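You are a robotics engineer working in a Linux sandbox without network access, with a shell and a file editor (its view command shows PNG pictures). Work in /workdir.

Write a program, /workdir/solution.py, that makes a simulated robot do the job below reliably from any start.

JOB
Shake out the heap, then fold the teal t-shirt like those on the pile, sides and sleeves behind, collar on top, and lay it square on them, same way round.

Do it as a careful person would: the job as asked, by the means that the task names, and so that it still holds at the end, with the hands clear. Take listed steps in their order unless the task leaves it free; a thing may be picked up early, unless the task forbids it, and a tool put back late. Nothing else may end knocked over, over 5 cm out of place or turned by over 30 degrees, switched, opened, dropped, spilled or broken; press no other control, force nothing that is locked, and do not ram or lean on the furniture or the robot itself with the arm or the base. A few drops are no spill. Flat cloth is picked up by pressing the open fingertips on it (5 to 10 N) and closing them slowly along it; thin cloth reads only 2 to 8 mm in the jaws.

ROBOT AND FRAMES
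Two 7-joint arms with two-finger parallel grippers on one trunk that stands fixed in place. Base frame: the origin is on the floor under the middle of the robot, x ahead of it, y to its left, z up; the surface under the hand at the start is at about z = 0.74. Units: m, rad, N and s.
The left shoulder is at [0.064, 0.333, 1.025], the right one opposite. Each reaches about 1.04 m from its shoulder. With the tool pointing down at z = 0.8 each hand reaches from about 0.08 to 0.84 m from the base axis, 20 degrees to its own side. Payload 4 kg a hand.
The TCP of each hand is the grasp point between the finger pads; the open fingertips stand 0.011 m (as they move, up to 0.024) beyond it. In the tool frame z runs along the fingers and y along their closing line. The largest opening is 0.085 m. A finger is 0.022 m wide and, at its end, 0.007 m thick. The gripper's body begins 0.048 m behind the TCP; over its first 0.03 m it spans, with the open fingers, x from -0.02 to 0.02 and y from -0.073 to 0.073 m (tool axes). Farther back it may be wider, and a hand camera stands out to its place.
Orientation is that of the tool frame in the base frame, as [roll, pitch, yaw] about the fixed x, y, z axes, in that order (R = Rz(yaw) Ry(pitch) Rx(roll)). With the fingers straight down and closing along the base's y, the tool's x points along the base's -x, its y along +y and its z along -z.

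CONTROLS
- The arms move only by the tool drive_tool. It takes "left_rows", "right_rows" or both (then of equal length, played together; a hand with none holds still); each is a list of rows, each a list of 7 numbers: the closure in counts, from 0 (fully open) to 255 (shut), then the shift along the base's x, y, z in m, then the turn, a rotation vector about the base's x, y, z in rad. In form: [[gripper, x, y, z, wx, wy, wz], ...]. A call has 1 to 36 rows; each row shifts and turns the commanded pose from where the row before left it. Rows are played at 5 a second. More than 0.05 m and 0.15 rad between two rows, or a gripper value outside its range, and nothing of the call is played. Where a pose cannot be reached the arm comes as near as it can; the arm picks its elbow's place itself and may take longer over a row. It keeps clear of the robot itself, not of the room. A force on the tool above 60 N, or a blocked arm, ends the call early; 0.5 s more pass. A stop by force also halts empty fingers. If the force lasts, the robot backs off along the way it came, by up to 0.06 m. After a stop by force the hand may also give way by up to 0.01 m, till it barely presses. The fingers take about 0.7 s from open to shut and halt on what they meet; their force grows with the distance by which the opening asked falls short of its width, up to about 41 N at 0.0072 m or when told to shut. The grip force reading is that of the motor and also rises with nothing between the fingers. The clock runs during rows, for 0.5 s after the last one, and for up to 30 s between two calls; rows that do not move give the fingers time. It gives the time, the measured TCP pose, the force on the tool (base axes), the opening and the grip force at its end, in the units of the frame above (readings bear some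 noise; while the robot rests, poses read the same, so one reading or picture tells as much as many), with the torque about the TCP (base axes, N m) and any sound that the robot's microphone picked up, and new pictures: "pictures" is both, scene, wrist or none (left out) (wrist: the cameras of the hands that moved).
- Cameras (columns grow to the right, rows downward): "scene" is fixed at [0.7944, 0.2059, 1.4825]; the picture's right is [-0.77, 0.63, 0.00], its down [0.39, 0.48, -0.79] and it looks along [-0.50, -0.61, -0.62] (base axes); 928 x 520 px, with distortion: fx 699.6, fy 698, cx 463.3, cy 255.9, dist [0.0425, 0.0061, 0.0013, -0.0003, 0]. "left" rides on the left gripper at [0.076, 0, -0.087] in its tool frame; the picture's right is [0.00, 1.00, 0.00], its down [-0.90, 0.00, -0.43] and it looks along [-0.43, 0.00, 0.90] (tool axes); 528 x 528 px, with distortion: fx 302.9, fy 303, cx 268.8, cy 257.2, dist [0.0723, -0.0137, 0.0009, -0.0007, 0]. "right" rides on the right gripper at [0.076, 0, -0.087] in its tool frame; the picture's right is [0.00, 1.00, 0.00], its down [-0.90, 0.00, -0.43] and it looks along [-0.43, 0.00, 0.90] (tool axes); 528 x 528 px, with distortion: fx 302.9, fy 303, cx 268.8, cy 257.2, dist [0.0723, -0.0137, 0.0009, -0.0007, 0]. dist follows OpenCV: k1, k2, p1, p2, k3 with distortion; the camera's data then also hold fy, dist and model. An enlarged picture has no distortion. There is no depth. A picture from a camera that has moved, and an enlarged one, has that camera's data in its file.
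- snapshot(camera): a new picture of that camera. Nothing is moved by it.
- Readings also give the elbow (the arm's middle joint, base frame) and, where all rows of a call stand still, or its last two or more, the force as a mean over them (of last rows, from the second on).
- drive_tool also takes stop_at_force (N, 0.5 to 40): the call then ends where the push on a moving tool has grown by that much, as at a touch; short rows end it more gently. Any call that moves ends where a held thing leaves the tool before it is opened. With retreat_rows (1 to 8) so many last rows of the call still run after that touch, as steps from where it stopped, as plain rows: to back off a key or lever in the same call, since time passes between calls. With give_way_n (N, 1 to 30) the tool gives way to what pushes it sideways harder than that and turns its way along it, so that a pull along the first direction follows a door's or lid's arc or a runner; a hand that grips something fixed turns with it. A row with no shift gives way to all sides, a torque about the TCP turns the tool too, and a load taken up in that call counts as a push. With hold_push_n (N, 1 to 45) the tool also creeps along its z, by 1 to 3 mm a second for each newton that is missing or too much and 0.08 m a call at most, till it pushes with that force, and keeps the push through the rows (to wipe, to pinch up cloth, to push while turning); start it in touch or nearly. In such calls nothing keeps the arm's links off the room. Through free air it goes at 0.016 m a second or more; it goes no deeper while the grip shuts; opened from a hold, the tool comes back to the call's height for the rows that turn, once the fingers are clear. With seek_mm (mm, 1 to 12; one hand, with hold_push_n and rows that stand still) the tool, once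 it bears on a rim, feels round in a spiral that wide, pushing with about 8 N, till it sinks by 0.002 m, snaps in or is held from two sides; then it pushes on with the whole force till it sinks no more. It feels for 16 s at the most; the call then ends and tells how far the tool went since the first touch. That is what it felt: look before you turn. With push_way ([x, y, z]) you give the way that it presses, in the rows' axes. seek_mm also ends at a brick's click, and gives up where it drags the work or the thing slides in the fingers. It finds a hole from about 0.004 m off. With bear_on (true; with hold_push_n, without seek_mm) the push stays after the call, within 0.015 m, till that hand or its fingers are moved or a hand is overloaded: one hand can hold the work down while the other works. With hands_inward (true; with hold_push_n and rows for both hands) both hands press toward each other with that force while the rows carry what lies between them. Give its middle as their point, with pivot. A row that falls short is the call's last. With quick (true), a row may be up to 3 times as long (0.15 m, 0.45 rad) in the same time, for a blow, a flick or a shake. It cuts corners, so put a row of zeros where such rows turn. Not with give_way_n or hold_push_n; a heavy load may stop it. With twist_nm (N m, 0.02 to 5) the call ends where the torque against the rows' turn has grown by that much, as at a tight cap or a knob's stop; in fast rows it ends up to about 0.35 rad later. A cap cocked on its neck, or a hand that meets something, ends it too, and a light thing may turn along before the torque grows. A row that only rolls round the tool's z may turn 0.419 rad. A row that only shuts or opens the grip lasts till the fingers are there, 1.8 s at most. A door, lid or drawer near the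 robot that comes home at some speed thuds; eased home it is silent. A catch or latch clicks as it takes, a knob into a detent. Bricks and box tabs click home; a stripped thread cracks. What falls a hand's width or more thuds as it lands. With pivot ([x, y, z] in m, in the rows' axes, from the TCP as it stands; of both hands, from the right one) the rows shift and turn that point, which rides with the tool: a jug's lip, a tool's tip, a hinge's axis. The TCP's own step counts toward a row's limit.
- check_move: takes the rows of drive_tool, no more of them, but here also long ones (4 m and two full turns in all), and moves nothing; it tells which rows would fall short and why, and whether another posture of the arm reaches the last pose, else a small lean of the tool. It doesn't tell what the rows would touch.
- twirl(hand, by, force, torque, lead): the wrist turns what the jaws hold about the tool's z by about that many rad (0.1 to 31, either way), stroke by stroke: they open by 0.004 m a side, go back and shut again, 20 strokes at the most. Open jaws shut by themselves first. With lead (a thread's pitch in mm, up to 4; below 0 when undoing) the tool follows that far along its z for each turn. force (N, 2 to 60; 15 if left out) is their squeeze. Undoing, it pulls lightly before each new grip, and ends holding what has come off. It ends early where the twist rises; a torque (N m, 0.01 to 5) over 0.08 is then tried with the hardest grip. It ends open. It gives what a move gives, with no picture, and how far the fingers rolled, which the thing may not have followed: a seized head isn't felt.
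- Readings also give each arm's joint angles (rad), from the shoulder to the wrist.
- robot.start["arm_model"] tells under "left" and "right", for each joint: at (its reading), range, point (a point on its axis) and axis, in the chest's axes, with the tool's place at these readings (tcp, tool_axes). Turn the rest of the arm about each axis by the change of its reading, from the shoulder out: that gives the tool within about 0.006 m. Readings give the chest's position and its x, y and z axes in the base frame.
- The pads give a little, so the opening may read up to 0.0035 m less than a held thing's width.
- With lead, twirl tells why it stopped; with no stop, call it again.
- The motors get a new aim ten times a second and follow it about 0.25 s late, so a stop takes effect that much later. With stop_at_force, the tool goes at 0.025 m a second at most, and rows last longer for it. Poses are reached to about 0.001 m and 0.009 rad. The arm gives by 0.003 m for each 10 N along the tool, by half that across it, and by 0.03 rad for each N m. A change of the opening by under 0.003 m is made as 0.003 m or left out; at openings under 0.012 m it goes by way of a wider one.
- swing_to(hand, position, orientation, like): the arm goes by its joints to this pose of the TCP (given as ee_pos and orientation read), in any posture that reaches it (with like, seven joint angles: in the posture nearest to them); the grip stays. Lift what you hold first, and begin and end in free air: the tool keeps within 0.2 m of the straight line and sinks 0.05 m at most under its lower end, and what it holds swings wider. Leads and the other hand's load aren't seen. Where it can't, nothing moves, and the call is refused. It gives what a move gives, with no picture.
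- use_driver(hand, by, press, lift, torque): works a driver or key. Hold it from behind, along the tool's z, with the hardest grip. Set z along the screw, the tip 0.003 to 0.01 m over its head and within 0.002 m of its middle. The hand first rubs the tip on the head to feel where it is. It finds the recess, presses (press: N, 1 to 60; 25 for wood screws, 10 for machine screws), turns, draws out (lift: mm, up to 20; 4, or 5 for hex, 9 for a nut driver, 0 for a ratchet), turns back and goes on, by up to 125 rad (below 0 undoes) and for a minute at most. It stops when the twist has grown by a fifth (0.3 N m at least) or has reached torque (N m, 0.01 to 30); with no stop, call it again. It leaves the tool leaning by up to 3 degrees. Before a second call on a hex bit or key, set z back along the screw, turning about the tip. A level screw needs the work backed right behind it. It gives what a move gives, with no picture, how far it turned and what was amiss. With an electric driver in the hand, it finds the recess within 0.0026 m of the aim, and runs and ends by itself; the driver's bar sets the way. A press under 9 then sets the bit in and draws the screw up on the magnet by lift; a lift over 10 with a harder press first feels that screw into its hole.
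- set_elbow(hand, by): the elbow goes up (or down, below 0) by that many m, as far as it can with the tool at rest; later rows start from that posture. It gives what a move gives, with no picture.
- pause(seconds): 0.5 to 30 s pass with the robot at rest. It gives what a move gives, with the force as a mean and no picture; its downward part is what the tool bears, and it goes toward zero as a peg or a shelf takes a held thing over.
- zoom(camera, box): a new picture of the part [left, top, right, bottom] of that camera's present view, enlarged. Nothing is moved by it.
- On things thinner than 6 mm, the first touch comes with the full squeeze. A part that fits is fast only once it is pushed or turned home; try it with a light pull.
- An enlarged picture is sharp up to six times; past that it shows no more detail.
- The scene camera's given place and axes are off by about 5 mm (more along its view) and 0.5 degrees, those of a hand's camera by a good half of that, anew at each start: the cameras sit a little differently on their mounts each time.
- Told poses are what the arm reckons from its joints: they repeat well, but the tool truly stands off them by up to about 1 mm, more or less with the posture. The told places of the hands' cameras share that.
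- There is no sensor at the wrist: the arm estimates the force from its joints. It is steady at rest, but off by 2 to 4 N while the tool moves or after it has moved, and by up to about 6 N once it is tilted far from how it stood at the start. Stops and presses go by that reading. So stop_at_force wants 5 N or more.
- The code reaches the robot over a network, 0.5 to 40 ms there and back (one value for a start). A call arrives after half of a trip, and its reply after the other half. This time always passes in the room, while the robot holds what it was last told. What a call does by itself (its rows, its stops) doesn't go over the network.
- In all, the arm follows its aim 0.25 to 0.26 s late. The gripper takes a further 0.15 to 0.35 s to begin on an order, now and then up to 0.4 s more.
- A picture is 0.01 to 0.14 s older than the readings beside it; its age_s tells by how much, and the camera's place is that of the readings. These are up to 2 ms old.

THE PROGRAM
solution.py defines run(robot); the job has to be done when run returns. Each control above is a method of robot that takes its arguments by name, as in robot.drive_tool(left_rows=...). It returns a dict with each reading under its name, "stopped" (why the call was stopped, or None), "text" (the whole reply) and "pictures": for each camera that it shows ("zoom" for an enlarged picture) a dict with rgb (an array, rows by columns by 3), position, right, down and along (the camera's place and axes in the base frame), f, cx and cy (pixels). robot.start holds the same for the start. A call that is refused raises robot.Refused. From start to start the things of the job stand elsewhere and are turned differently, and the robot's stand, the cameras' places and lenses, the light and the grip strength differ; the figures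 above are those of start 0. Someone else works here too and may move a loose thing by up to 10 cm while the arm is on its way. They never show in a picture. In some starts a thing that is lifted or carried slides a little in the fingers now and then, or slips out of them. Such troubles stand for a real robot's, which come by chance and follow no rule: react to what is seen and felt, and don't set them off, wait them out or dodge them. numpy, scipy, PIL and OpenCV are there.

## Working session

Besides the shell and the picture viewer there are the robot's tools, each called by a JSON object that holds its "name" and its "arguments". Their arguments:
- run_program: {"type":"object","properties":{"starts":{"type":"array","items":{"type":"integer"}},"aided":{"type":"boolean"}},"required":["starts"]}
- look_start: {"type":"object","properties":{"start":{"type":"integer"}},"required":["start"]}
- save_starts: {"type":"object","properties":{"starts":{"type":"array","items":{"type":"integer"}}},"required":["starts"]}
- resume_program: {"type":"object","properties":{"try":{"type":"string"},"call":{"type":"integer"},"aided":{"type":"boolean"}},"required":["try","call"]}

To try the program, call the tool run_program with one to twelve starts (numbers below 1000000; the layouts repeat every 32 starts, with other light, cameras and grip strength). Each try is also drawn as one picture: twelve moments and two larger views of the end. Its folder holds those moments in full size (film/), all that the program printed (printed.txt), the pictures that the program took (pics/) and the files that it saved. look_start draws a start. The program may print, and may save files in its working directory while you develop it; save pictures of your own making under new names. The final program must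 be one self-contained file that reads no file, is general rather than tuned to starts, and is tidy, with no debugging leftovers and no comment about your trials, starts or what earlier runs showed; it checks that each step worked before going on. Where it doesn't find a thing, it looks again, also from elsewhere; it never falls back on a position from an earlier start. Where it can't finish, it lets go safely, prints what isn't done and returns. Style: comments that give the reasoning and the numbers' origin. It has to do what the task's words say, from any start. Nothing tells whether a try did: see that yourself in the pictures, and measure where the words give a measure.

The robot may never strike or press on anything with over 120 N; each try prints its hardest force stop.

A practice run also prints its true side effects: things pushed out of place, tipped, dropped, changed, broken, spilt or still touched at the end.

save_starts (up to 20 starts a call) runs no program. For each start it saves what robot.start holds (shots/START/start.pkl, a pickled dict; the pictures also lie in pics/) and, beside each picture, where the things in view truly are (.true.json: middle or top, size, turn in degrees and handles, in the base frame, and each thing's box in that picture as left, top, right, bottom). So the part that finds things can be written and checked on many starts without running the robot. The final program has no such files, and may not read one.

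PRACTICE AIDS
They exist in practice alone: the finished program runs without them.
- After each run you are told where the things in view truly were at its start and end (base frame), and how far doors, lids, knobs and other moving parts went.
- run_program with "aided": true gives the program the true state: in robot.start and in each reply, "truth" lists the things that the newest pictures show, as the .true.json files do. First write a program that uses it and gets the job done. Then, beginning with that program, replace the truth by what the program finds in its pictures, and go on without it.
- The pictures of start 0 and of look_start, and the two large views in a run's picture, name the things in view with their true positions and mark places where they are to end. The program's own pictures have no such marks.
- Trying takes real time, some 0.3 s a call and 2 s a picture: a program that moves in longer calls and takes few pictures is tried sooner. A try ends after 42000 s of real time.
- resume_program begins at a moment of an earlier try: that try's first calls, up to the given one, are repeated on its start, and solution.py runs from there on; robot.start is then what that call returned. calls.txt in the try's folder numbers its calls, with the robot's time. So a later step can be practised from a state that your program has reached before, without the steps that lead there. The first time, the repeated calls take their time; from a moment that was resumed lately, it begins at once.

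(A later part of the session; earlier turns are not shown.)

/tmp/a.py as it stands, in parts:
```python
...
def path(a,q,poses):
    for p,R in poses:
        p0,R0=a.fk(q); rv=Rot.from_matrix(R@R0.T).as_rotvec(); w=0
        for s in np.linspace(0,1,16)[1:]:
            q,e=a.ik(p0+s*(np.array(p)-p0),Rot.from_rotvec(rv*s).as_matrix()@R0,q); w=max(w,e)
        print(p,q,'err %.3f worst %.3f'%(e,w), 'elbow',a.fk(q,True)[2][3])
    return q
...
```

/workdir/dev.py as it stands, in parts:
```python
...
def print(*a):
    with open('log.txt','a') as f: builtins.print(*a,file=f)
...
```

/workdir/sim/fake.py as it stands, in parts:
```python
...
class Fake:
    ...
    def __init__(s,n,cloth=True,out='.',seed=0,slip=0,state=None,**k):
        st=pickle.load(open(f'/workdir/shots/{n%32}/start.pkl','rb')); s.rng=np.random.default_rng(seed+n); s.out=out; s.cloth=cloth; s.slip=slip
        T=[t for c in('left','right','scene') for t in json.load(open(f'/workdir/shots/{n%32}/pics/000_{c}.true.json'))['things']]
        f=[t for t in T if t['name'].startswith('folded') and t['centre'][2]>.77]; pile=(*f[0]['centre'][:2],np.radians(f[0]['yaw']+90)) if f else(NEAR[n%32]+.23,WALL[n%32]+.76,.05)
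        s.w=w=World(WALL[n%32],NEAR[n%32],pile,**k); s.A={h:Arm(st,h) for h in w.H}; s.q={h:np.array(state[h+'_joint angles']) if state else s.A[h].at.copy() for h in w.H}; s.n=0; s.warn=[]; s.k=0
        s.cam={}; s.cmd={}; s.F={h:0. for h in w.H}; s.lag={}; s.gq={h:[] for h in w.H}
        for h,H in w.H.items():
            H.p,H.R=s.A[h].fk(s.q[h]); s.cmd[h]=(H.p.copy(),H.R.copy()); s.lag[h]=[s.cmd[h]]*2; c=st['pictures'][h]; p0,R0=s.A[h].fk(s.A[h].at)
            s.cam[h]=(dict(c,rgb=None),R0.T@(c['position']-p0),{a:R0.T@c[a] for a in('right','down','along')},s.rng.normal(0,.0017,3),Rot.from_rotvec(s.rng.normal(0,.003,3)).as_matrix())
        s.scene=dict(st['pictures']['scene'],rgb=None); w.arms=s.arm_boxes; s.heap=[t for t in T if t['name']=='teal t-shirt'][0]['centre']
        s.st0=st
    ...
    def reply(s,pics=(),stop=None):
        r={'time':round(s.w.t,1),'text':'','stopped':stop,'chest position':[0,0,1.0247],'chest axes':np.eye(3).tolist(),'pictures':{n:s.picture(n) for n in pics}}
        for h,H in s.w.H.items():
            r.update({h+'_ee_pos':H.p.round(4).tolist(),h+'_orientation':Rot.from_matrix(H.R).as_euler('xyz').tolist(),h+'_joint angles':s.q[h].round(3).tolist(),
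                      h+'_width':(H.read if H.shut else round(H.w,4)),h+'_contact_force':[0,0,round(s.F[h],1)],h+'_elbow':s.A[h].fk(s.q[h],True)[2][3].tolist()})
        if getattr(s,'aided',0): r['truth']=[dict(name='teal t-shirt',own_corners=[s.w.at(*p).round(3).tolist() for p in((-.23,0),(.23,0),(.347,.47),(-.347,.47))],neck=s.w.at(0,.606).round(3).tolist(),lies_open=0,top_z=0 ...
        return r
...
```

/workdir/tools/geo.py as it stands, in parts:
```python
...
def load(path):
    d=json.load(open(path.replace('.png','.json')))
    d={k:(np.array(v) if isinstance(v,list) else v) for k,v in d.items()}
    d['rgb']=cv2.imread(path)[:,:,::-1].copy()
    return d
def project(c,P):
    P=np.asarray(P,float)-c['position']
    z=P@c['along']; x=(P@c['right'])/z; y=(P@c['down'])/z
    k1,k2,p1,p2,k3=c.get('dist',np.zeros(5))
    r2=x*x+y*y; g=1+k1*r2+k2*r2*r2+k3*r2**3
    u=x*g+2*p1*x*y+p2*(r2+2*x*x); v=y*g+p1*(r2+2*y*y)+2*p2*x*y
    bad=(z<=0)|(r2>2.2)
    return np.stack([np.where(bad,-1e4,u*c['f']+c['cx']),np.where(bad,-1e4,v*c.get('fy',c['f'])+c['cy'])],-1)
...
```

```bash
cd /workdir; cat sim/cloth.py; echo ------; cat sim/render.py; echo -----; cat tools/kin.py tools/geo.py tools/sheet.py; echo ----; cat sim/t2.py sim/t4.py sim/t7.py sim/t8.py
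```

```text
import numpy as np, cv2
from scipy.spatial import Delaunay
from jit import *
# half outline (u right, v up from hem); flag: the edge that starts here is a seam
HALF=[((0,0),0),((.23,0),1),((.23,.385),1),((.255,.358),0),((.347,.47),1),((.222,.572),1),((.085,.605),1),((.072,.622),0),((.04,.61),0),((0,.606),0)]
def outline():
    P=[p for p,_ in HALF]; S=[s for _,s in HALF]
    return np.array(P+[(-x,y) for x,y in P[-2:0:-1]]),S[:-1]+S[-2::-1]
def mesh(h,layers):
    P,S=outline(); Bp=[];seam=[]
    for i in range(len(P)):
        a,b=P[i],P[(i+1)%len(P)]; n=max(1,round(np.linalg.norm(b-a)/h))
        for k in range(n): Bp.append(a+(b-a)*k/n); seam.append(S[i] or (k==0 and S[i-1]))
    c=(P*1000).astype(np.float32); rng=np.random.default_rng(0)
    G=np.array([(x+h/2*(j%2),y) for j,y in enumerate(np.arange(0,.65,h*.866)) for x in np.arange(-.4,.4,h)])+rng.normal(0,h*.03,2)
    G=np.array([g for g in G if cv2.pointPolygonTest(c,tuple(g*1000),True)>h*550])
    U=np.vstack([Bp,G]); T=Delaunay(U).simplices
    T=np.array([t for t in T if cv2.pointPolygonTest(c,tuple(U[t].mean(0)*1000),True)>0.3]); nb=len(Bp)
    for _ in range(5):
        A=np.zeros_like(U);C=np.zeros(len(U))
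        for a,b in((0,1),(1,2),(2,0),(1,0),(2,1),(0,2)): np.add.at(A,T[:,a],U[T[:,b]]); np.add.at(C,T[:,a],1)
        U[nb:]=(A/C[:,None])[nb:]
    side=np.zeros(len(U)); tl=np.ones(len(T))
    if layers==2:
        sh=np.zeros(len(U),bool); sh[:nb]=seam; m=np.arange(len(U)); m[~sh]=len(U)+np.arange((~sh).sum())
        side=np.r_[np.where(sh,0,1),-np.ones((~sh).sum())]; U=np.vstack([U,U[~sh]]); tl=np.r_[tl,-tl]; T=np.vstack([T,m[T]])
    return U,T.astype(np.int32),side,tl
@jit
def build(X:V,U:V,T:I,n:int,nt:int,head:I,nxt:I,Pv:I,Pt:I,Ps:D,r:float,near:float,cell:float,cap:int):
    for i in range(32768): head[i]=-1
    for i in range(n):
        p=X[i]/cell; k=(int(p.x)&31)+((int(p.y)&31)<<5)+((int(p.z)&31)<<10); nxt[i]=head[k]; head[k]=i
    m=0
    for t in range(nt):
        ia=T[3*t]; ib=T[3*t+1]; ic=T[3*t+2]; a=X[ia]; b=X[ib]; c=X[ic]
        lo=(min(a,b,c)-r)/cell; hi=(max(a,b,c)+r)/cell; mid=(a+b+c)/3; um=(U[ia]+U[ib]+U[ic])/3
        R=sqrt(max(sq(a-mid),sq(b-mid),sq(c-mid)))+r; R=R*R; N=cross(b-a,c-a); N=N/(norm(N)+1e-12)
        ea=cross(N,b-a); ea=ea/(norm(ea)+1e-12); eb=cross(N,c-b); eb=eb/(norm(eb)+1e-12); ec=cross(N,a-c); ec=ec/(norm(ec)+1e-12)
        for z in range(int(lo.z),int(hi.z)+1):
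            for y in range(int(lo.y),int(hi.y)+1):
                for x in range(int(lo.x),int(hi.x)+1):
                    i=head[(x&31)+((y&31)<<5)+((z&31)<<10)]
                    while i>=0:
                        p=X[i]
                        if sq(p-mid)<R and sq(U[i]-um)>near*near and i!=ia and i!=ib and i!=ic:
                            d=dot(p-a,N)
                            if abs(d)<r and min(dot(p-a,ea),dot(p-b,eb),dot(p-c,ec))>-0.55*r and m<cap:
                                Pv[m]=i; Pt[m]=t; Ps[m]=1.0
                                if d<0: Ps[m]=-1.0
                                m+=1
                        i=nxt[i]
    return m
@jit
def near_boxes(X:V,n:int,Bx:V,nb:int,L:I,r:float):
    m=0
    for b in range(nb):
        c=Bx[8*b]; u=Bx[8*b+1]; v=Bx[8*b+2]; w=Bx[8*b+3]; h=Bx[8*b+4]; R=norm(h)+r+Bx[8*b+6].x
        for i in range(n):
            p=X[i]-c
            if sq(p)<R*R:
                q=max(abs(vec(dot(p,u),dot(p,v),dot(p,w)))-h,0.0)
                if norm(q)<r+Bx[8*b+6].x: L[2*m]=i; L[2*m+1]=b; m+=1
    return m
@jit
def sub(X:V,O:V,Ve:V,Ac:V,X0:V,W:D,n:int,E:I,L:D,ne:int,Q:I,K:V,nq:int,T:I,Pv:I,Pt:I,Ps:D,m:int,Bx:V,nb:int,BL:I,mb:int,
        dt:float,drag:float,soft:float,th:float,mu:float,mus:float,lo:float,hi:float,bd:float,count:int,lim:float,M:D):
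    for it in range(count):
        if it%2==0:
            for i in range(n): Ac[i]=vec(0,0,0); O[i]=X[i]+bd*Ve[i]
            for q in range(nq):
                a=Q[4*q]; b=Q[4*q+1]; c=Q[4*q+2]; d=Q[4*q+3]; k=K[q]; k0=k.x; k1=k.y; k2=k.z; k3=k.w
                f=k0*O[a]+k1*O[b]+k2*O[c]+k3*O[d]
                Ac[a]-=k0*f; Ac[b]-=k1*f; Ac[c]-=k2*f; Ac[d]-=k3*f
        g=vec(0,0,-9.81*dt); dd=1-drag*dt
        for i in range(n):
            O[i]=X[i]
            if W[i]>0: X[i]+=dt*(Ve[i]*dd+g+Ac[i]*(dt*W[i]))
            else: X[i]+=dt*Ve[i]
        for e in range(ne):
            a=E[2*e]; b=E[2*e+1]; p=X[a]-X[b]; s=1-L[e]/(norm(p)+1e-9); wa=W[a]; wb=W[b]
            p=p*(max(s,max(s,-1.0)*soft)/(wa+wb+1e-9)); X[a]-=wa*p; X[b]+=wb*p
        for j in range(m):
            i=Pv[j]; t=3*Pt[j]; a=T[t]; b=T[t+1]; c=T[t+2]; A=X[a]; u=X[b]-A; v=X[c]-A; p=X[i]-A
            N=cross(u,v); n2=sq(N)+1e-18; N1=N*(Ps[j]/sqrt(n2)); s=dot(p,N1)
            if s>th: continue
            pn=cross(N,p)/n2; wb=dot(pn,v)*-1; wc=dot(pn,u); wb=wb*-1; wc=wc*-1; wa=1-wb-wc; mn=min(wa,wb,wc)
            if mn<-0.12:
                if s<0: Ps[j]=-Ps[j]
                continue
            wa=max(wa,0); wb=max(wb,0); wc=max(wc,0); f=1/(wa+wb+wc); wa*=f; wb*=f; wc*=f
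            den=W[i]+wa*wa*W[a]+wb*wb*W[b]+wc*wc*W[c]
            if den<0.05: continue
            s=min(th-s,0.0003); rel=X[i]-O[i]-wa*(A-O[a])-wb*(X[b]-O[b])-wc*(X[c]-O[c]); vn=dot(rel,N1)
            s=min(s,max(0.00004-vn,0.0)); rel-=N1*vn
            f=(N1*s-rel*min(1.0,mus*s/(norm(rel)+1e-12)))/den
            X[i]+=f*W[i]; X[a]-=f*(wa*W[a]); X[b]-=f*(wb*W[b]); X[c]-=f*(wc*W[c])
        for b in range(nb): Bx[8*b]+=Bx[8*b+5]*dt
        for j in range(mb):
            i=BL[2*j]; b=8*BL[2*j+1]
            if W[i]==0: continue
            p=X[i]-Bx[b]; u=Bx[b+1]; v=Bx[b+2]; w=Bx[b+3]; h=Bx[b+4]; l=vec(dot(p,u),dot(p,v),dot(p,w))
            o=l-max(min(l,h),-h); s=norm(o); R=Bx[b+6].x
            if s<R:
                if s<1e-9: N1=p/(norm(p)+1e-9)
                else: N1=(o.x*u+o.y*v+o.z*w)/s
                rel=X[i]-O[i]-Bx[b+5]*dt; vn=dot(rel,N1); s=min(R-s,max(0.00006-vn,0.0)); rel-=N1*vn
                X[i]+=N1*s-rel*min(1.0,Bx[b+6].y*s/(norm(rel)+1e-12))
        far=0.0; vm=0.0
        for i in range(n):
            p=X[i]; p2=max(min(p,hi),lo); o=p2-p; s=sq(o)
            if s>0 and W[i]>0:
                rel=p2-O[i]; rel-=o*(dot(rel,o)/s); p=p2-rel*min(1.0,mu*sqrt(s)/(norm(rel)+1e-12)); X[i]=p
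            Ve[i]=(p-O[i])/dt; far=max(far,sq(p-X0[i])); vm+=sq(Ve[i])
        M[0]=sqrt(vm/n)
        if far>lim*lim: return -(it+1)
    return count
def v4(a): return np.ascontiguousarray(np.pad(np.asarray(a,float),((0,0),(0,4-np.shape(a)[1]))))
class Cloth:
    def __init__(s,h=0.0115,layers=1,c=0.02,mu=0.6,mus=0.45,drag=2.5,soft=0.03,dt=0.0004):
        s.h,s.layers,s.mu,s.mus,s.drag,s.soft,s.dt=h,layers,mu,mus,drag,soft,dt
        U,T,side,s.tl=mesh(h,layers); s.U,s.T,s.n,s.side=U,np.ascontiguousarray(T),len(U),side; s.th=0.003 if layers==1 else 0.002
        s.U4=v4(np.c_[U,side*h]); ed={}
        for k,t in enumerate(T):
            for i in range(3): ed.setdefault(tuple(sorted((t[i],t[(i+1)%3]))),[]).append((t[(i+2)%3],s.tl[k]))
        E=np.array(list(ed)); used=[set() for _ in U]; col=[]
        for a,b in E: k=min(set(range(20))-used[a]-used[b]); used[a].add(k); used[b].add(k); col.append(k)
        s.E=np.ascontiguousarray(E[np.argsort(col,kind='stable')],np.int32); s.L=np.linalg.norm(U[s.E[:,0]]-U[s.E[:,1]],axis=1)
        Q=np.array([(*e,o[0][0],o[1][0]) for e,o in ed.items() if len(o)==2 and o[0][1]==o[1][1]]); Q=Q[np.random.default_rng(0).permutation(len(Q))]
        cr=lambda a,b:abs(a[:,0]*b[:,1]-a[:,1]*b[:,0]); cot=lambda a,b:(a*b).sum(1)/cr(a,b); x0,x1,x2,x3=(U[Q[:,i]] for i in range(4))
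        c01,c02,c03,c04=cot(x1-x0,x2-x0),cot(x1-x0,x3-x0),cot(x0-x1,x2-x1),cot(x0-x1,x3-x1); A=(cr(x1-x0,x2-x0)+cr(x1-x0,x3-x0))/2
        s.K=np.ascontiguousarray(np.stack([c03+c04,c01+c02,-c01-c03,-c02-c04],1)*np.sqrt(9.81*c**3/(.866*h*h)/np.maximum(A,.6*h*h))[:,None]); s.Q=np.ascontiguousarray(Q,np.int32)
        s.X=v4(np.c_[U,0.745+side*s.th/2]); s.O=s.X.copy(); s.X0=s.X.copy(); s.Ve=0*s.X; s.Ac=0*s.X; s.W=np.ones(s.n); s.M=np.zeros(1)
        s.head=np.zeros(32768,np.int32); s.nxt=np.zeros(s.n,np.int32); s.cap=120000
        s.Pv=np.zeros(s.cap,np.int32); s.Pt=s.Pv.copy(); s.Ps=np.zeros(s.cap); s.BL=np.zeros(40*s.n,np.int32); s.m=-1; s.age=0
        s.lo=[-9,-9,0.7415]; s.hi=[9,9,9]
    def idx(s,u,v): return int(np.argmin(np.linalg.norm(s.U-[u,v],axis=1)))
    def step(s,t,Bx):
        k=round(t/s.dt); mb=near_boxes(s.X,s.n,Bx,len(Bx),s.BL,0.02)
        while k>0:
            if s.m<0: s.m=build(s.X,s.U4,s.T,s.n,len(s.T),s.head,s.nxt,s.Pv,s.Pt,s.Ps,s.th+0.004,1.25*s.h,0.016,s.cap); s.X0[:]=s.X
            r=sub(s.X,s.O,s.Ve,s.Ac,s.X0,s.W,s.n,s.E,s.L,len(s.L),s.Q,s.K,len(s.Q),s.T,s.Pv,s.Pt,s.Ps,s.m,Bx,len(Bx),s.BL,mb,s.dt,s.drag,s.soft,s.th,s.mu,s.mus,s.lo,s.hi,0.004,k,0.003,s.M)
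            if r<0: s.m=-1
            k-=abs(r)
def box(c,R,half,r,mu=0.5,vel=(0,0,0)): return v4([c,R[:,0],R[:,1],R[:,2],half,vel,[r,mu,0],[0,0,0]])
------
import numpy as np, cv2
from jit import *
from cloth import v4
@jit
def raster(P:V,A:V,T:I,nt:int,Z:D,Out:V,Id:I,w:int,h:int,id0:int):
    for t in range(nt):
        ia=T[3*t]; ib=T[3*t+1]; ic=T[3*t+2]; a=P[ia]; b=P[ib]; c=P[ic]; lo=min(a,b,c); hi=max(a,b,c)
        if lo.z<=0: continue
        d=cross(b-a,c-a).z
        if abs(d)<1e-9: continue
        for y in range(max(int(lo.y)+1,0),min(int(hi.y)+1,h)):
            for x in range(max(int(lo.x)+1,0),min(int(hi.x)+1,w)):
                p=vec(x,y,0); wa=cross(b-p,c-p).z/d; wb=cross(c-p,a-p).z/d; wc=1-wa-wb
                if min(wa,wb,wc)<-1e-6: continue
                wa*=a.z; wb*=b.z; wc*=c.z; z=wa+wb+wc; k=y*w+x
                if z>Z[k]:
                    Z[k]=z; Out[k]=(A[ia]*wa+A[ib]*wb+A[ic]*wc)/z; Id[k]=id0
                    if d>0: Id[k]=id0+1
TEAL=np.array([52,112,122.])
def texture(front):
    im=np.zeros((700,800,3),np.uint8); im[:]=TEAL; px=lambda u,v:(int(400+u*1000),int(660-v*1000)); top=.622
    cv2.ellipse(im,px(0,top),(72,88 if front else 28),0,0,180,tuple(TEAL*.8),7)
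    if front:
        cv2.rectangle(im,px(-.067,top-.185),px(.067,top-.322),(240,185,35),-1)
        for u in(-.062,.062):
            for v in(.228,.283): cv2.rectangle(im,px(u-.019,top-v+.015),px(u+.019,top-v-.015),(225,225,225),-1)
        cv2.rectangle(im,px(-.018,top-.245),px(.018,top-.265),(50,50,50),-1); cv2.putText(im,'MAKE IT',px(-.066,top-.355),0,1.05,(225,225,225),4)
    return im
TEX=[texture(1),texture(0)]
CUBE=np.array([[x,y,z] for x in(-1,1) for y in(-1,1) for z in(-1,1)],float)
FACES=[(0,1,3,2),(4,6,7,5),(0,4,5,1),(2,3,7,6),(0,2,6,4),(1,5,7,3)]
QT=np.array([[0,1,2],[0,2,3]],np.int32); _rays={}
def draw(cam,w,h,world,boxes,real=True):
    R=np.stack([cam['right'],cam['down'],cam['along']]); o=np.array(cam['position']); f,fy,cx,cy=cam['f'],cam.get('fy',cam['f']),cam['cx'],cam['cy']
    u,v=np.meshgrid(np.arange(w),np.arange(h)); ray=np.stack([(u-cx)/f,(v-cy)/fy,np.ones_like(u)],-1)@R
    with np.errstate(all='ignore'):
        t=np.stack([(0.74-o[2])/ray[...,2],(world.wall-o[1])/ray[...,1],(world.back-o[0])/ray[...,0]],-1); t[~(t>0)]=50
    if not real: t[...,1:]=50
    k=t.argmin(-1); t=t.min(-1); P=o+ray*t[...,None]; img=np.array([[200,190,172],[196,196,188],[190,190,184.]])[k]
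    img[(k==0)&(P[...,0]<world.near)]=70; img[(k==0)&((P[...,1]<world.wall)|(P[...,0]>world.back))]=130
    if not real: img[(k==0)&((P[...,0]%0.1<0.002)|(P[...,1]%0.1<0.002))]*=0.85
    Z=np.ascontiguousarray(1/t); Out=np.zeros((h,w,4)); Id=np.zeros((h,w),np.int32); L=np.array([-.2,.25,.95])
    def put(X,A,T,i):
        c=(X-o)@R.T; z=np.where(c[:,2]>0.02,1/np.maximum(c[:,2],0.02),-1)
        raster(v4(np.c_[c[:,0]*z*f+cx,c[:,1]*z*fy+cy,z]),v4(A),np.ascontiguousarray(T),len(T),Z,Out,Id,w,h,i)
    for c,Rb,half,col in boxes:
        X=c+(CUBE*half)@Rb.T
        for j,q in enumerate(FACES): put(X[list(q)],np.tile(np.array(col,float)*(.6+.4*abs(Rb[:,j//2]@L)),(4,1)),QT,1)
    for X,U,T,tl in world.meshes():
        N=np.zeros_like(X); n=np.cross(X[T[:,1]]-X[T[:,0]],X[T[:,2]]-X[T[:,0]])
        for j in range(3): np.add.at(N,T[:,j],n)
        N/=np.linalg.norm(N,axis=1)[:,None]+1e-12; A=np.c_[U,.55+.48*abs(N@L)]
        put(X,A,T[tl>0],3)
        if (tl<0).any(): put(X,A,T[tl<0],5)
    m=(Id==1)|(Id==2); img[m]=Out[m,:3]
    for tex,m in zip(TEX,(Id==3,Id>3)):
        a=Out[m]; img[m]=tex[np.clip(660-a[:,1]*1000,0,699).astype(int),np.clip(400+a[:,0]*1000,0,799).astype(int)]*a[:,2:3]
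    D=(1/Z).astype(np.float32); ao=np.zeros_like(D)
    for r in(2,5,9):
        for dx,dy in((r,0),(-r,0),(0,r),(0,-r)): ao+=np.clip(np.minimum(D-np.roll(D,(dy,dx),(0,1)),0.02)+np.minimum(D-np.roll(D,(-dy,-dx),(0,1)),0.02)*(abs(D-np.roll(D,(-dy,-dx),(0,1)))<0.02),0,0.012)
    img*=(1-3.5*ao)[...,None]; img=np.clip(img,0,255).astype(np.uint8)
    if real:
        key=(w,f,cx)
        if key not in _rays:
            K=np.array([[f,0,cx],[0,fy,cy],[0,0,1]]); _rays[key]=cv2.undistortPoints(np.stack([u,v],-1).reshape(-1,1,2).astype(np.float32),K,cam['dist'],P=K).reshape(h,w,2)
        img=cv2.remap(img,_rays[key],None,cv2.INTER_LINEAR,borderMode=cv2.BORDER_REPLICATE)
        img=np.clip(cv2.GaussianBlur(img,(0,0),0.7)+np.random.normal(0,2,img.shape),0,255).astype(np.uint8)
    return img
def lookat(p,t,f,w,h,up=(0,0,1)):
    a=np.array(t,float)-p; a/=np.linalg.norm(a); r=np.cross(a,up); r/=np.linalg.norm(r)
    return dict(position=np.array(p,float),right=r,down=np.cross(a,r),along=a,f=f,cx=w/2,cy=h/2)
-----
import numpy as np, pickle
from scipy.spatial.transform import Rotation as Rot
from scipy.optimize import least_squares
def rod(a,t):
    K=np.array([[0,-a[2],a[1]],[a[2],0,-a[0]],[-a[1],a[0],0]]); return np.eye(3)+np.sin(t)*K+(1-np.cos(t))*K@K
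class Arm:
    def __init__(s,start,h):
        m=start['arm_model'][h]; c=np.array(start['chest position'])
        s.at=np.array(m['at']); s.rng=np.array(m['range']); s.pt=np.array(m['point'])+c
        s.ax=np.array(m['axis']); s.ax/=np.linalg.norm(s.ax,axis=1)[:,None]
        s.tcp=np.array(m['tcp'])+c; s.R=np.array(m['tool_axes']).T
    def fk(s,q,full=False):
        R=np.eye(3);t=np.zeros(3);P=[];A=[]
        for i in range(7):
            P.append(R@s.pt[i]+t);A.append(R@s.ax[i])
            Ri=rod(s.ax[i],q[i]-s.at[i]); t=t+R@(s.pt[i]-Ri@s.pt[i]); R=R@Ri
        if full: return R@s.tcp+t,R@s.R,np.array(P),np.array(A)
        return R@s.tcp+t,R@s.R
    def ik(s,p,R,q0,it=60):
        q=np.array(q0,float)
        for k in range(it):
            a,B,P,A=s.fk(q,True)
            e=np.r_[p-a,0.3*Rot.from_matrix(R@B.T).as_rotvec()]
            if np.linalg.norm(e)<3e-4: break
            J=np.vstack([np.cross(A,a-P).T,0.3*A.T])
            dq=J.T@np.linalg.solve(J@J.T+1e-3*np.eye(6),e)
            lock=((q<=s.rng[:,0]+1e-6)&(dq<0))|((q>=s.rng[:,1]-1e-6)&(dq>0))
            if lock.any():
                J[:,lock]=0; dq=J.T@np.linalg.solve(J@J.T+1e-3*np.eye(6),e)
            q=np.clip(q+dq*min(1,0.4/max(1e-9,abs(dq).max())),s.rng[:,0],s.rng[:,1])
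        return q,np.linalg.norm(e)
def tool(z,x):
    z=np.array(z,float);z/=np.linalg.norm(z);x=np.array(x,float);x-=z*(x@z);x/=np.linalg.norm(x)
    return np.stack([x,np.cross(z,x),z],1)
import numpy as np, cv2, json, pickle
def load(path):
    d=json.load(open(path.replace('.png','.json')))
    d={k:(np.array(v) if isinstance(v,list) else v) for k,v in d.items()}
    d['rgb']=cv2.imread(path)[:,:,::-1].copy()
    return d
def project(c,P):
    P=np.asarray(P,float)-c['position']
    z=P@c['along']; x=(P@c['right'])/z; y=(P@c['down'])/z
    k1,k2,p1,p2,k3=c.get('dist',np.zeros(5))
    r2=x*x+y*y; g=1+k1*r2+k2*r2*r2+k3*r2**3
    u=x*g+2*p1*x*y+p2*(r2+2*x*x); v=y*g+p1*(r2+2*y*y)+2*p2*x*y
    bad=(z<=0)|(r2>2.2)
    return np.stack([np.where(bad,-1e4,u*c['f']+c['cx']),np.where(bad,-1e4,v*c.get('fy',c['f'])+c['cy'])],-1)
def top(c,z=0.74,xr=(0,1.1),yr=(-0.8,1.0),res=0.002,mask_hand=True):
    xs=np.arange(xr[1],xr[0],-res); ys=np.arange(yr[1],yr[0],-res)
    X,Y=np.meshgrid(xs,ys,indexing='ij')
    uv=project(c,np.stack([X,Y,np.full_like(X,z)],-1)).astype(np.float32)
    im=cv2.remap(c['rgb'],uv[...,0],uv[...,1],cv2.INTER_LINEAR)
    return im,uv
def grid(im,xr,yr,res):
    im=im.copy()
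    for x in np.arange(np.ceil(xr[0]*10)/10,xr[1],0.1):
        r=int((xr[1]-x)/res); cv2.line(im,(0,r),(8,r),(255,0,0),1); cv2.putText(im,f'{x:.1f}',(10,r+4),0,0.35,(255,0,0),1)
        for y in np.arange(np.ceil(yr[0]*10)/10,yr[1],0.1):
            cv2.circle(im,(int((yr[1]-y)/res),r),1,(255,0,0),-1)
    for y in np.arange(np.ceil(yr[0]*10)/10,yr[1],0.1):
        c=int((yr[1]-y)/res); cv2.putText(im,f'{y:.1f}',(c-10,12),0,0.35,(255,0,0),1)
    return im
import sys, cv2, numpy as np, os
# usage: sheet.py height per_row files...
H=int(sys.argv[1]); W=int(sys.argv[2]); ims=[]
for f in sys.argv[3:]:
    im=cv2.imread(f); im=cv2.resize(im,(int(im.shape[1]*H/im.shape[0]),H),interpolation=cv2.INTER_AREA)
    cv2.putText(im,os.path.basename(f)[:-4],(3,14),0,0.45,(0,0,255),1); ims.append(im)
rows=[[]]
for im in ims:
    if sum(i.shape[1] for i in rows[-1])+im.shape[1]>W and rows[-1]: rows.append([])
    rows[-1].append(im)
rows=[np.hstack(r) for r in rows]; w=max(r.shape[1] for r in rows)
cv2.imwrite('/workdir/v/a.png',np.vstack([np.pad(r,((0,0),(0,w-r.shape[1]),(0,0))) for r in rows]))
----
from world import *
from multiprocessing import Pool
A=np.array
def job(a):
    seed,c=a; rng=np.random.default_rng(seed); w=World(wall=-0.55,pile=(.43,.2,0),c=c); w.place(.58,-.15,rng.uniform(0,6.3),1); w.c.X[:,:2]=w.c.X[:,:2]; w.c.lo[1]=-9; w.c.hi[0]=9
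    def hold(n,uv):
        h=w.H[n]; h.p=w.at(*uv); h.R=down(rng.uniform(-90,90)); w.attach(n,np.where(np.linalg.norm(w.c.X[:,:3]-h.p,axis=1)+np.maximum(0,np.linalg.norm(w.c.U-uv,axis=1)-.03)<.014)[0])
    hold('left',(.215,.015)); w.go(left=A([.6,.1,1.62]),v=.5); w.go(1.5); w.shot('side',f'{c}')
    hold('right',[(-.33,.465),(-.27,.51),(-.22,.555)][seed%3]); d=np.linalg.norm(w.c.U[w.H['left'].held].mean(0)-w.c.U[w.H['right'].held].mean(0))-.015
    both=lambda x,z:dict(left=A([x,-.44+d,z]),right=A([x,-.44,z]))
    w.go(**both(.72,1.35),v=.4); w.c.lo[1]=-.55
    for z in(1.47,1.33,1.47,1.35): w.go(.2,**both(.72,z))
    w.go(.5); w.shot('side'); w.go(**both(.74,1.2)); w.go(**both(.3,.83)); w.free('left','right'); w.shot()
    for uv,col in(((.222,.572),(255,0,0)),((.347,.47),(0,0,255)),((-.23,0),(0,255,0))):
        p=w.at(*uv); cv2.circle(w.film[-1],(int(165-(p[1]-w.wall-.48)*330/1.05),int(165-(p[0]-.58)*330/1.05)),3,col,-1)
    return w.film
with Pool(2) as p: R=p.map(job,[(k+6*i,c) for i,c in enumerate((.018,.026)) for k in range(6)])
sheet(sum(R,[]))
from world import *
from multiprocessing import Pool
A=np.array
def hold(w,n,uv,R,r=.015):
    h=w.H[n]; h.p=w.at(*uv)+[0,0,.012]; h.R=R; w.attach(n,np.where(np.linalg.norm(w.c.U-w.c.U[w.c.idx(*uv)],axis=1)<r)[0])
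def job(a):
    c,uv,mode=a; w=World(wall=-.55,pile=(.43,.9,0),c=c); w.c.lo[1]=-9
    w.place(.5,-.2,-np.pi/2,1); s=1 if w.at(.2,0)[0]>.5 else -1
    H=(.215*s,.02); S=(uv[0]*s,uv[1]); hold(w,'left',H,down(0)); hold(w,'right',S,down(0))
    off={n:w.H[n].p*[1,1,0]-[.72,0,0] for n in w.H}; d=np.linalg.norm(off['left']-off['right'])
    both=lambda x,z:dict(left=A([x,.09,z]),right=A([x,.09-d+.003,z]))
    w.go(**both(.7,1.0),v=.3); w.go(**both(.78,1.45),v=.3); w.go(1.); w.shot('side',f'{c} {uv}')
    L=.58+uv[0]-.222
    w.go(**both(.80,.74+L)); w.go(**both(.80-L*.5-.02,.74+L*.5)); w.shot('side'); w.go(**both(.8-L+.06,.83)); w.go(.3); w.shot()
    xc=w.at(0,.3)[0]; yl,yr=w.H['left'].p[1],w.H['right'].p[1]
    P=lambda ul,ur,zl,zr:dict(left=A([xc-ul,yl,.74+zl]),right=A([xc-ur,yr,.74+zr]))
    ul,ur=.143*2-.215-.012,.143*2-uv[0]-.012
    if mode==0: w.go(**P(.143,.143,.075,uv[0]-.143)); w.go(**P(ul,ur,.03,.03))
    if mode==1: w.go(**P(.143,.143,.075,uv[0]-.143)); w.go(**P(.1,-.06,.09,.15)); w.go(.3); w.go(**P(ul,ur,.03,.03))
    w.free('left','right'); w.go(.5); w.shot(); w.shot('side'); w.shot('back')
    return w.film
with Pool(2) as p: R=p.map(job,[(c,uv,m) for uv,m in(((.215,.555),0),((.215,.555),1),((.28,.505),0),((.32,.47),0)) for c in(.018,.026)][int(sys.argv[1]):int(sys.argv[2])],1)
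sheet(sum(R,[]))
from t5 import *
def crossed(c,layers,f=.25):
    w=World(wall=-.55,pile=(.43,.9,0),c=c,layers=layers,h=.0115 if layers==1 else .013); w.c.lo[1]=-9; C=w.c; u,v=C.U.T; r=.008+C.side*C.th/2
    a=np.clip((v-f)/.008+np.pi/2,0,np.pi); ex=np.maximum(abs(v-f)-.008*np.pi/2,0)
    C.X[:,:3]=np.c_[.3+ex-r*np.sin(a),-.2-u,.7415+.009-r*np.cos(a)]; C.Ve[:]=0; w.go(.8); return w
def job(a):
    c,layers,tilt=a; w=crossed(c,layers); x0=w.c.X[:,0].min(); py=.2; px=.43; F=.137
    w.pinch(.045,left=(A([x0+.018,-.2-F]),90),right=(A([x0+.322,-.2-F]),90)); w.shot('top',str(a)); print([len(h.held) for h in w.H.values()])
    xa,xb=w.H['left'].p[0],w.H['right'].p[0]; P=lambda y,z,dx=0,t=0,**k:w.go(left=A([xa+dx,y,z+t]),right=A([xb+dx,y,z]),**k)
    for t in np.linspace(0,np.pi/2,5)[1:]: P(-.2-F+.3*(1-np.cos(t)),.77+.4*np.sin(t))
    P(0,1.36,t=tilt); w.pile[1]=py; dx=px-.186-x0; w.wall=-.3; Z=.785+.012
    P(py-.07,1.33,dx,tilt); w.go(1.); w.shot('side'); w.shot('back')
    P(py-.07,Z+.48,dx,tilt); P(py+.04,Z+.37,dx,tilt/2); P(py+.135,Z+.28,dx); w.go(.3); w.shot('side')
    P(py+.05,Z+.21,dx); P(py-F+.03,Z+.05,dx); P(py-F,Z+.02,dx)
    w.free('left','right'); w.go(.5); w.wall=py-.48; w.shot(); w.shot('side'); X=w.c.X[:,:3]-[px,py,.785]; print(a,X.min(0).round(3),X.max(0).round(3),flush=True)
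    return w.film
if __name__=='__main__':
    with Pool(2) as p: R=p.map(job,[(.016,1,0),(.022,1,0),(.028,1,0),(.022,2,0)],1)
    sheet([cv2.resize(i,(280,280),interpolation=cv2.INTER_AREA) for i in sum(R,[])])
from t7 import *
def job(a):
    c,layers,b,yland=a; w=crossed(c,layers); x0=w.c.X[:,0].min(); py=.2; px=.43; F=.137
    w.pinch(.045,left=(A([x0+.018,-.2-F]),90),right=(A([x0+b,-.2-F]),90)); print([len(h.held) for h in w.H.values()])
    xa,xb=w.H['left'].p[0],w.H['right'].p[0]; P=lambda y,z,dx=0,t=0,**k:w.go(left=A([xa+dx,y,z+t]),right=A([xb+dx,y,z]),**k)
    for t in np.linspace(0,np.pi/2,5)[1:]: P(-.2-F+.3*(1-np.cos(t)),.77+.4*np.sin(t))
    P(0,1.36); w.pile[1]=py; dx=px-.186-x0; w.wall=-.3; Z=.785+.012
    P(py+yland,1.33,dx); w.go(1.); w.shot('side',str(a)); w.shot('back')
    P(py+yland,Z+.48,dx); P(py+.04,Z+.37,dx); P(py+.135,Z+.28,dx); w.go(.3); w.shot('side')
    P(py+.05,Z+.21,dx); w.shot('side'); P(py-F+.03,Z+.05,dx); P(py-F,Z+.02,dx)
    w.free('left','right'); w.go(.5); w.wall=py-.48; w.shot(); w.shot('side'); X=w.c.X[:,:3]-[px,py,.785]; print(a,X.min(0).round(3),X.max(0).round(3),flush=True)
    return w.film
if __name__=='__main__':
    with Pool(2) as p: R=p.map(job,[(.016,1,.232,-.07),(.022,1,.232,-.07),(.028,1,.232,-.07),(.022,2,.232,-.07),(.022,1,.2,-.07)],1)
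    sheet([cv2.resize(i,(270,270),interpolation=cv2.INTER_AREA) for i in sum(R,[])])
```

View /workdir/runs/008_start11/film.png

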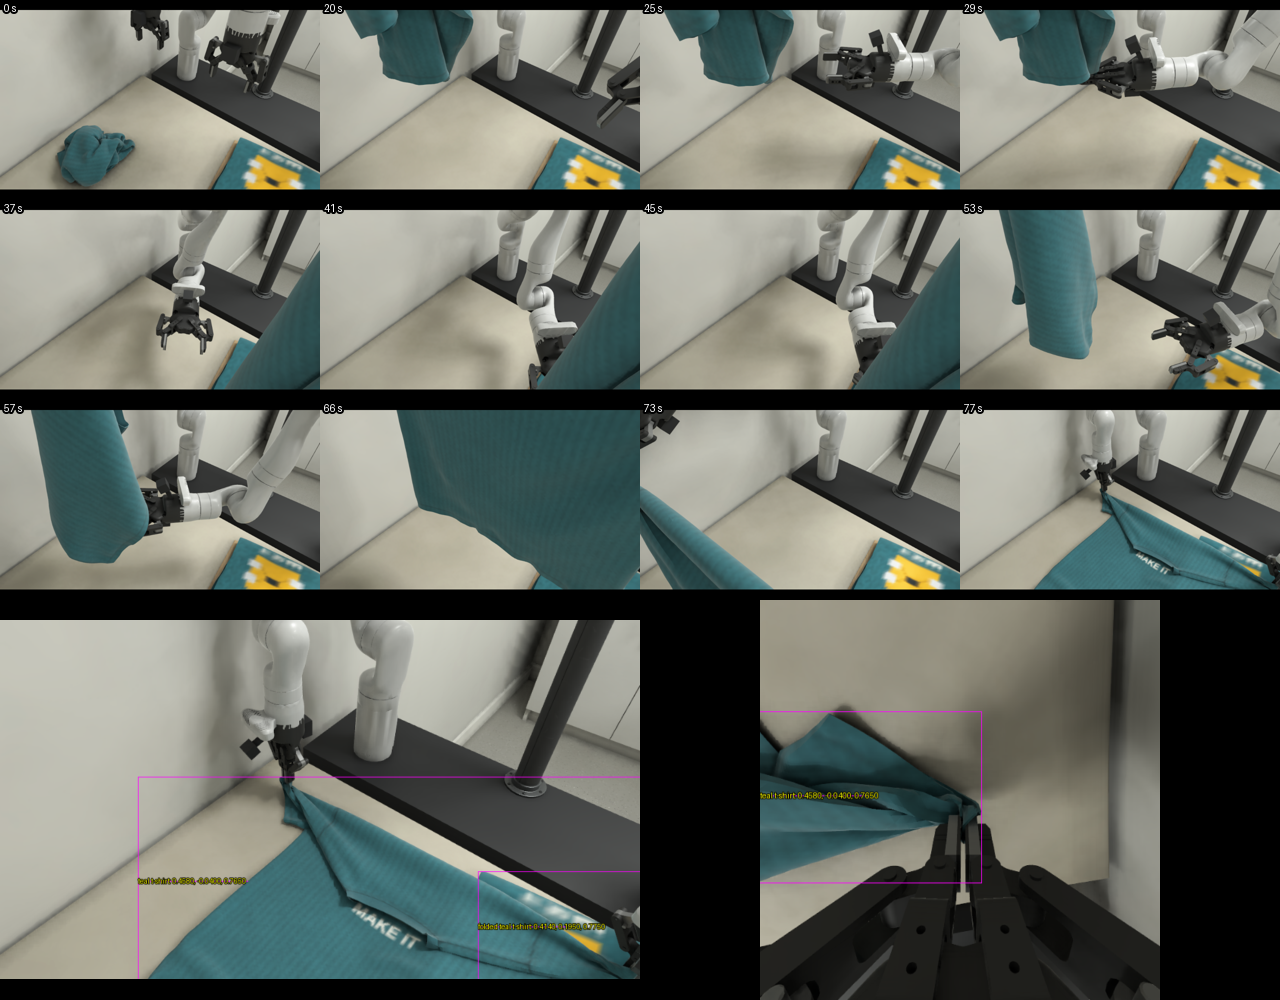

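```bash
cd /workdir; python - <<'E'
import json,sys,numpy as np,cv2,pickle
sys.path.insert(0,'tools'); from geo import *
ims=[]
for n in range(32):
    st=pickle.load(open(f'shots/{n}/start.pkl','rb'))
    T=[t for c in('left','right','scene') for t in json.load(open(f'shots/{n}/pics/000_{c}.true.json'))['things'] if t['name']=='teal t-shirt'][0]
    if n==0: print(T)
    c=st['pictures']['scene']; im=c['rgb'].copy(); s=3
    m=project(c,np.array(T['centre'])); 
    if not(90<m[0]<838 and 80<m[1]<440): continue
    x0,y0=int(m[0]-110),int(m[1]-90); im=cv2.resize(np.pad(im,((200,200),(200,200),(0,0)))[y0+200:y0+380,x0+200:x0+420],None,fx=1.9,fy=1.9,interpolation=cv2.INTER_CUBIC)
    for k,p in enumerate(T['own_corners']+[T['neck']]):
        u=(project(c,np.array(p))-[x0,y0])*1.9; cv2.circle(im,tuple(u.astype(int)),3,(255,0,0),-1); cv2.putText(im,f"{'hhssn'[k]}{k} {p[2]:.2f}",tuple(u.astype(int)),0,.4,(255,255,0),1)
    cv2.putText(im,str(n),(3,14),0,.5,(255,0,0),1); ims.append(im)
print(len(ims)); ims=ims[:9]
cv2.imwrite('v/a.png',np.vstack([np.hstack(ims[i:i+3]) for i in(0,3,6)])[:,:,::-1])
E
ls runs/008_start11/pics | tr '\n' ' '; cat runs/008_start11/calls.txt | cut -c1-150
```

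```text
{'name': 'teal t-shirt', 'centre': [0.63, -0.384, 0.786], 'corners': [[0.523, -0.294, 0.755], [0.562, -0.488, 0.745], [0.69, -0.496, 0.749], [0.706, -0.288, 0.808]], 'top_z': 0.881, 'own_corners': [[0.527, -0.354, 0.742], [0.561, -0.368, 0.741], [0.539, -0.436, 0.77], [0.537, -0.422, 0.744]], 'lies_open': 0.13, 'neck': [0.69, -0.398, 0.819], 'box': [-5, 257, 106, 395]}
29
000_left.json 000_left.png 000_right.json 000_right.png 000_scene.json 000_scene.png 006_right.json 006_right.png 006_scene.json 006_scene.png 007_left.json 007_left.png 007_scene.json 007_scene.png 008_left.json 008_left.png 008_scene.json 008_scene.png 009_left.json 009_left.png 009_scene.json 009_scene.png 010_left.json 010_left.png 010_scene.json 010_scene.png 011_left.json 011_left.png 011_right.json 011_right.png 011_scene.json 011_scene.png 012_right.json 012_right.png 012_scene.json 012_scene.png 013_right.json 013_right.png 013_scene.json 013_scene.png 014_right.json 014_right.png 014_scene.json 014_scene.png 015_right.json 015_right.png 015_scene.json 015_scene.png 016_left.json 016_left.png 016_right.json 016_right.png 016_scene.json 016_scene.png 017_left.json 017_left.png 017_scene.json 017_scene.png 018_left.json 018_left.png 018_scene.json 018_scene.png 019_left.json 019_left.png 019_scene.json 019_scene.png 020_left.json 020_left.png 020_scene.json 020_scene.png 021_left.json 021_left.png 021_right.json 021_right.png 021_scene.json 021_scene.png 022_left.json 022_left.png 022_right.json 022_right.png 022_scene.json 022_scene.png 023_left.json 023_left.png 023_right.json 023_right.png 023_scene.json 023_scene.png 024_left.json 024_left.png 024_right.json 024_right.png 024_scene.json 024_scene.png 1 3.4 s drive_tool
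2 7.7 s swing_to
3 10.0 s swing_to
4 12.0 s drive_tool
5 19.6 s drive_tool
6 22.5 s drive_tool
7 24.6 s drive_tool
8 26.9 s drive_tool
9 28.9 s drive_tool
10 35.2 s drive_tool
11 37.2 s drive_tool
12 38.7 s drive_tool
13 41.0 s drive_tool
14 45.1 s drive_tool
15 51.5 s drive_tool
16 53.4 s drive_tool
17 54.8 s drive_tool
18 57.2 s drive_tool
19 60.7 s drive_tool
20 66.4 s drive_tool
21 69.6 s drive_tool
22 72.9 s drive_tool
23 76.6 s drive_tool
```

View /workdir/v/a.png

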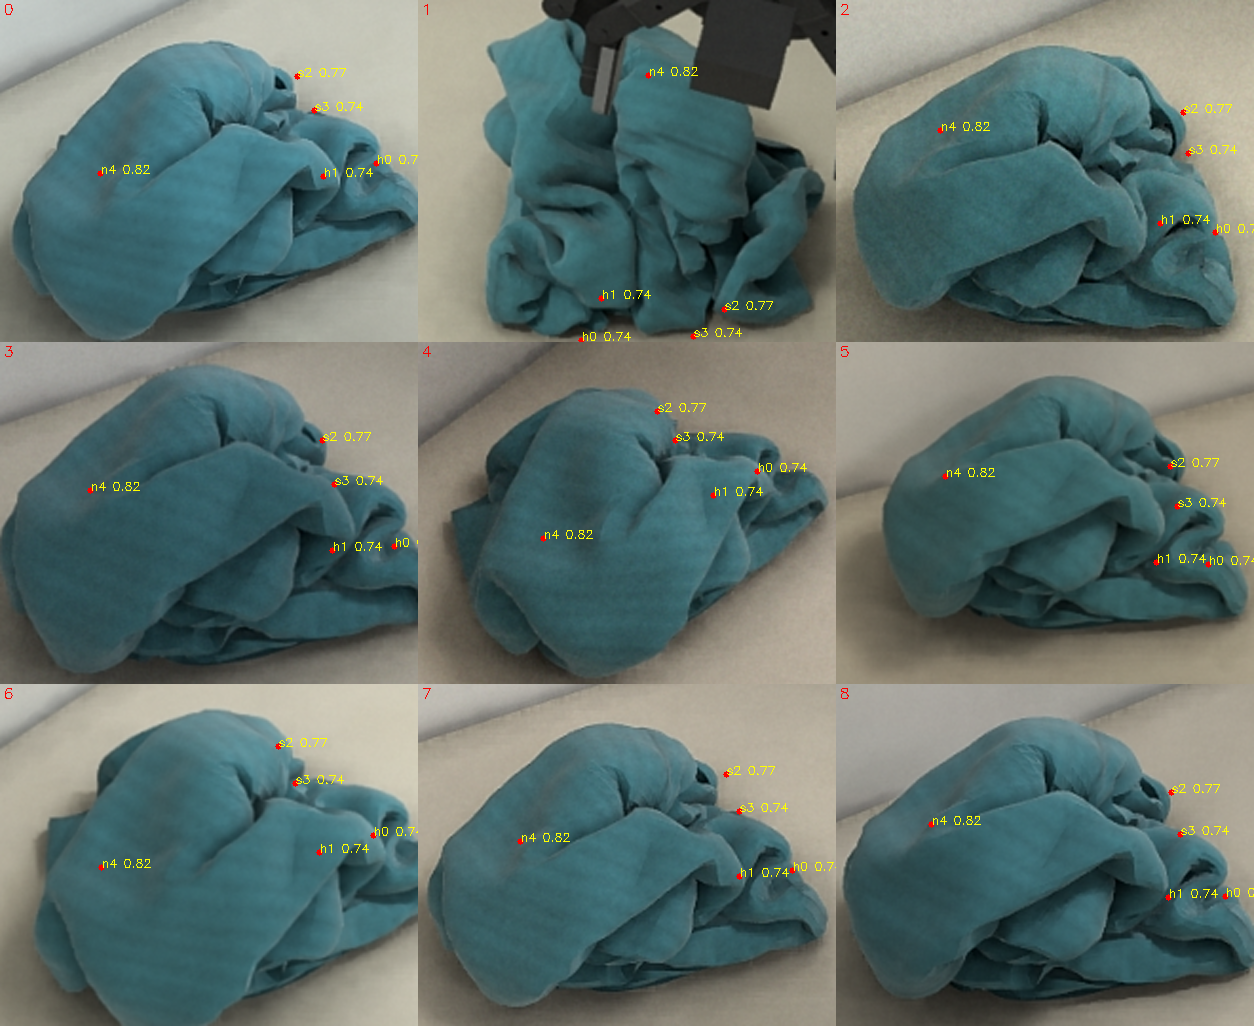

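```bash
cd /workdir; ls runs/007_start20/pics runs/007_start4/pics runs/008_start24/pics runs/008_start20/pics| grep png | tr '\n' ' '; rm -f v/a.png; python tools/sheet.py 310 1250 shots/0/pics/000_left.png shots/0/pics/000_right.png shots/4/pics/000_left.png shots/4/pics/000_right.png shots/1/pics/000_left.png shots/1/pics/000_right.png shots/28/pics/000_left.png shots/28/pics/000_right.png runs/008_start11/pics/02[34]_{left,right}.png runs/008_start24/pics/02[01]_{left,right}.png
```

```text
000_left.png 000_right.png 000_scene.png 006_right.png 006_scene.png 007_right.png 007_scene.png 008_right.png 008_scene.png 009_right.png 009_scene.png 011_right.png 012_right.png 012_scene.png 013_right.png 013_scene.png 014_right.png 014_scene.png 015_right.png 015_scene.png 016_right.png 016_scene.png 018_right.png 019_right.png 019_scene.png 020_right.png 020_scene.png 021_right.png 021_scene.png 022_right.png 022_scene.png 023_right.png 023_scene.png 025_right.png 026_right.png 026_scene.png 027_right.png 027_scene.png 028_right.png 028_scene.png 029_right.png 029_scene.png 000_left.png 000_right.png 000_scene.png 006_right.png 006_scene.png 007_right.png 007_scene.png 008_right.png 008_scene.png 009_right.png 009_scene.png 011_right.png 012_right.png 012_scene.png 013_right.png 013_scene.png 014_right.png 014_scene.png 015_right.png 015_scene.png 016_right.png 016_scene.png 018_right.png 019_right.png 019_scene.png 020_right.png 020_scene.png 021_right.png 021_scene.png 022_right.png 022_scene.png 023_right.png 023_scene.png 025_right.png 026_right.png 026_scene.png 027_right.png 027_scene.png 028_right.png 028_scene.png 029_right.png 029_scene.png 000_left.png 000_right.png 000_scene.png 000_left.png 000_right.png 000_scene.png 006_right.png 006_scene.png 007_left.png 007_scene.png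 008_left.png 008_scene.png 009_left.png 009_scene.png 010_left.png 010_scene.png 011_left.png 011_right.png 011_scene.png 012_right.png 012_scene.png 013_right.png 013_scene.png 014_right.png 014_scene.png 015_right.png 015_scene.png 016_left.png 016_right.png 016_scene.png 017_left.png 017_right.png 017_scene.png 018_left.png 018_right.png 018_scene.png 019_left.png 019_right.png 019_scene.png 020_left.png 020_right.png 020_scene.png 021_left.png 021_right.png 021_scene.png 022_right.png 022_scene.png 
```

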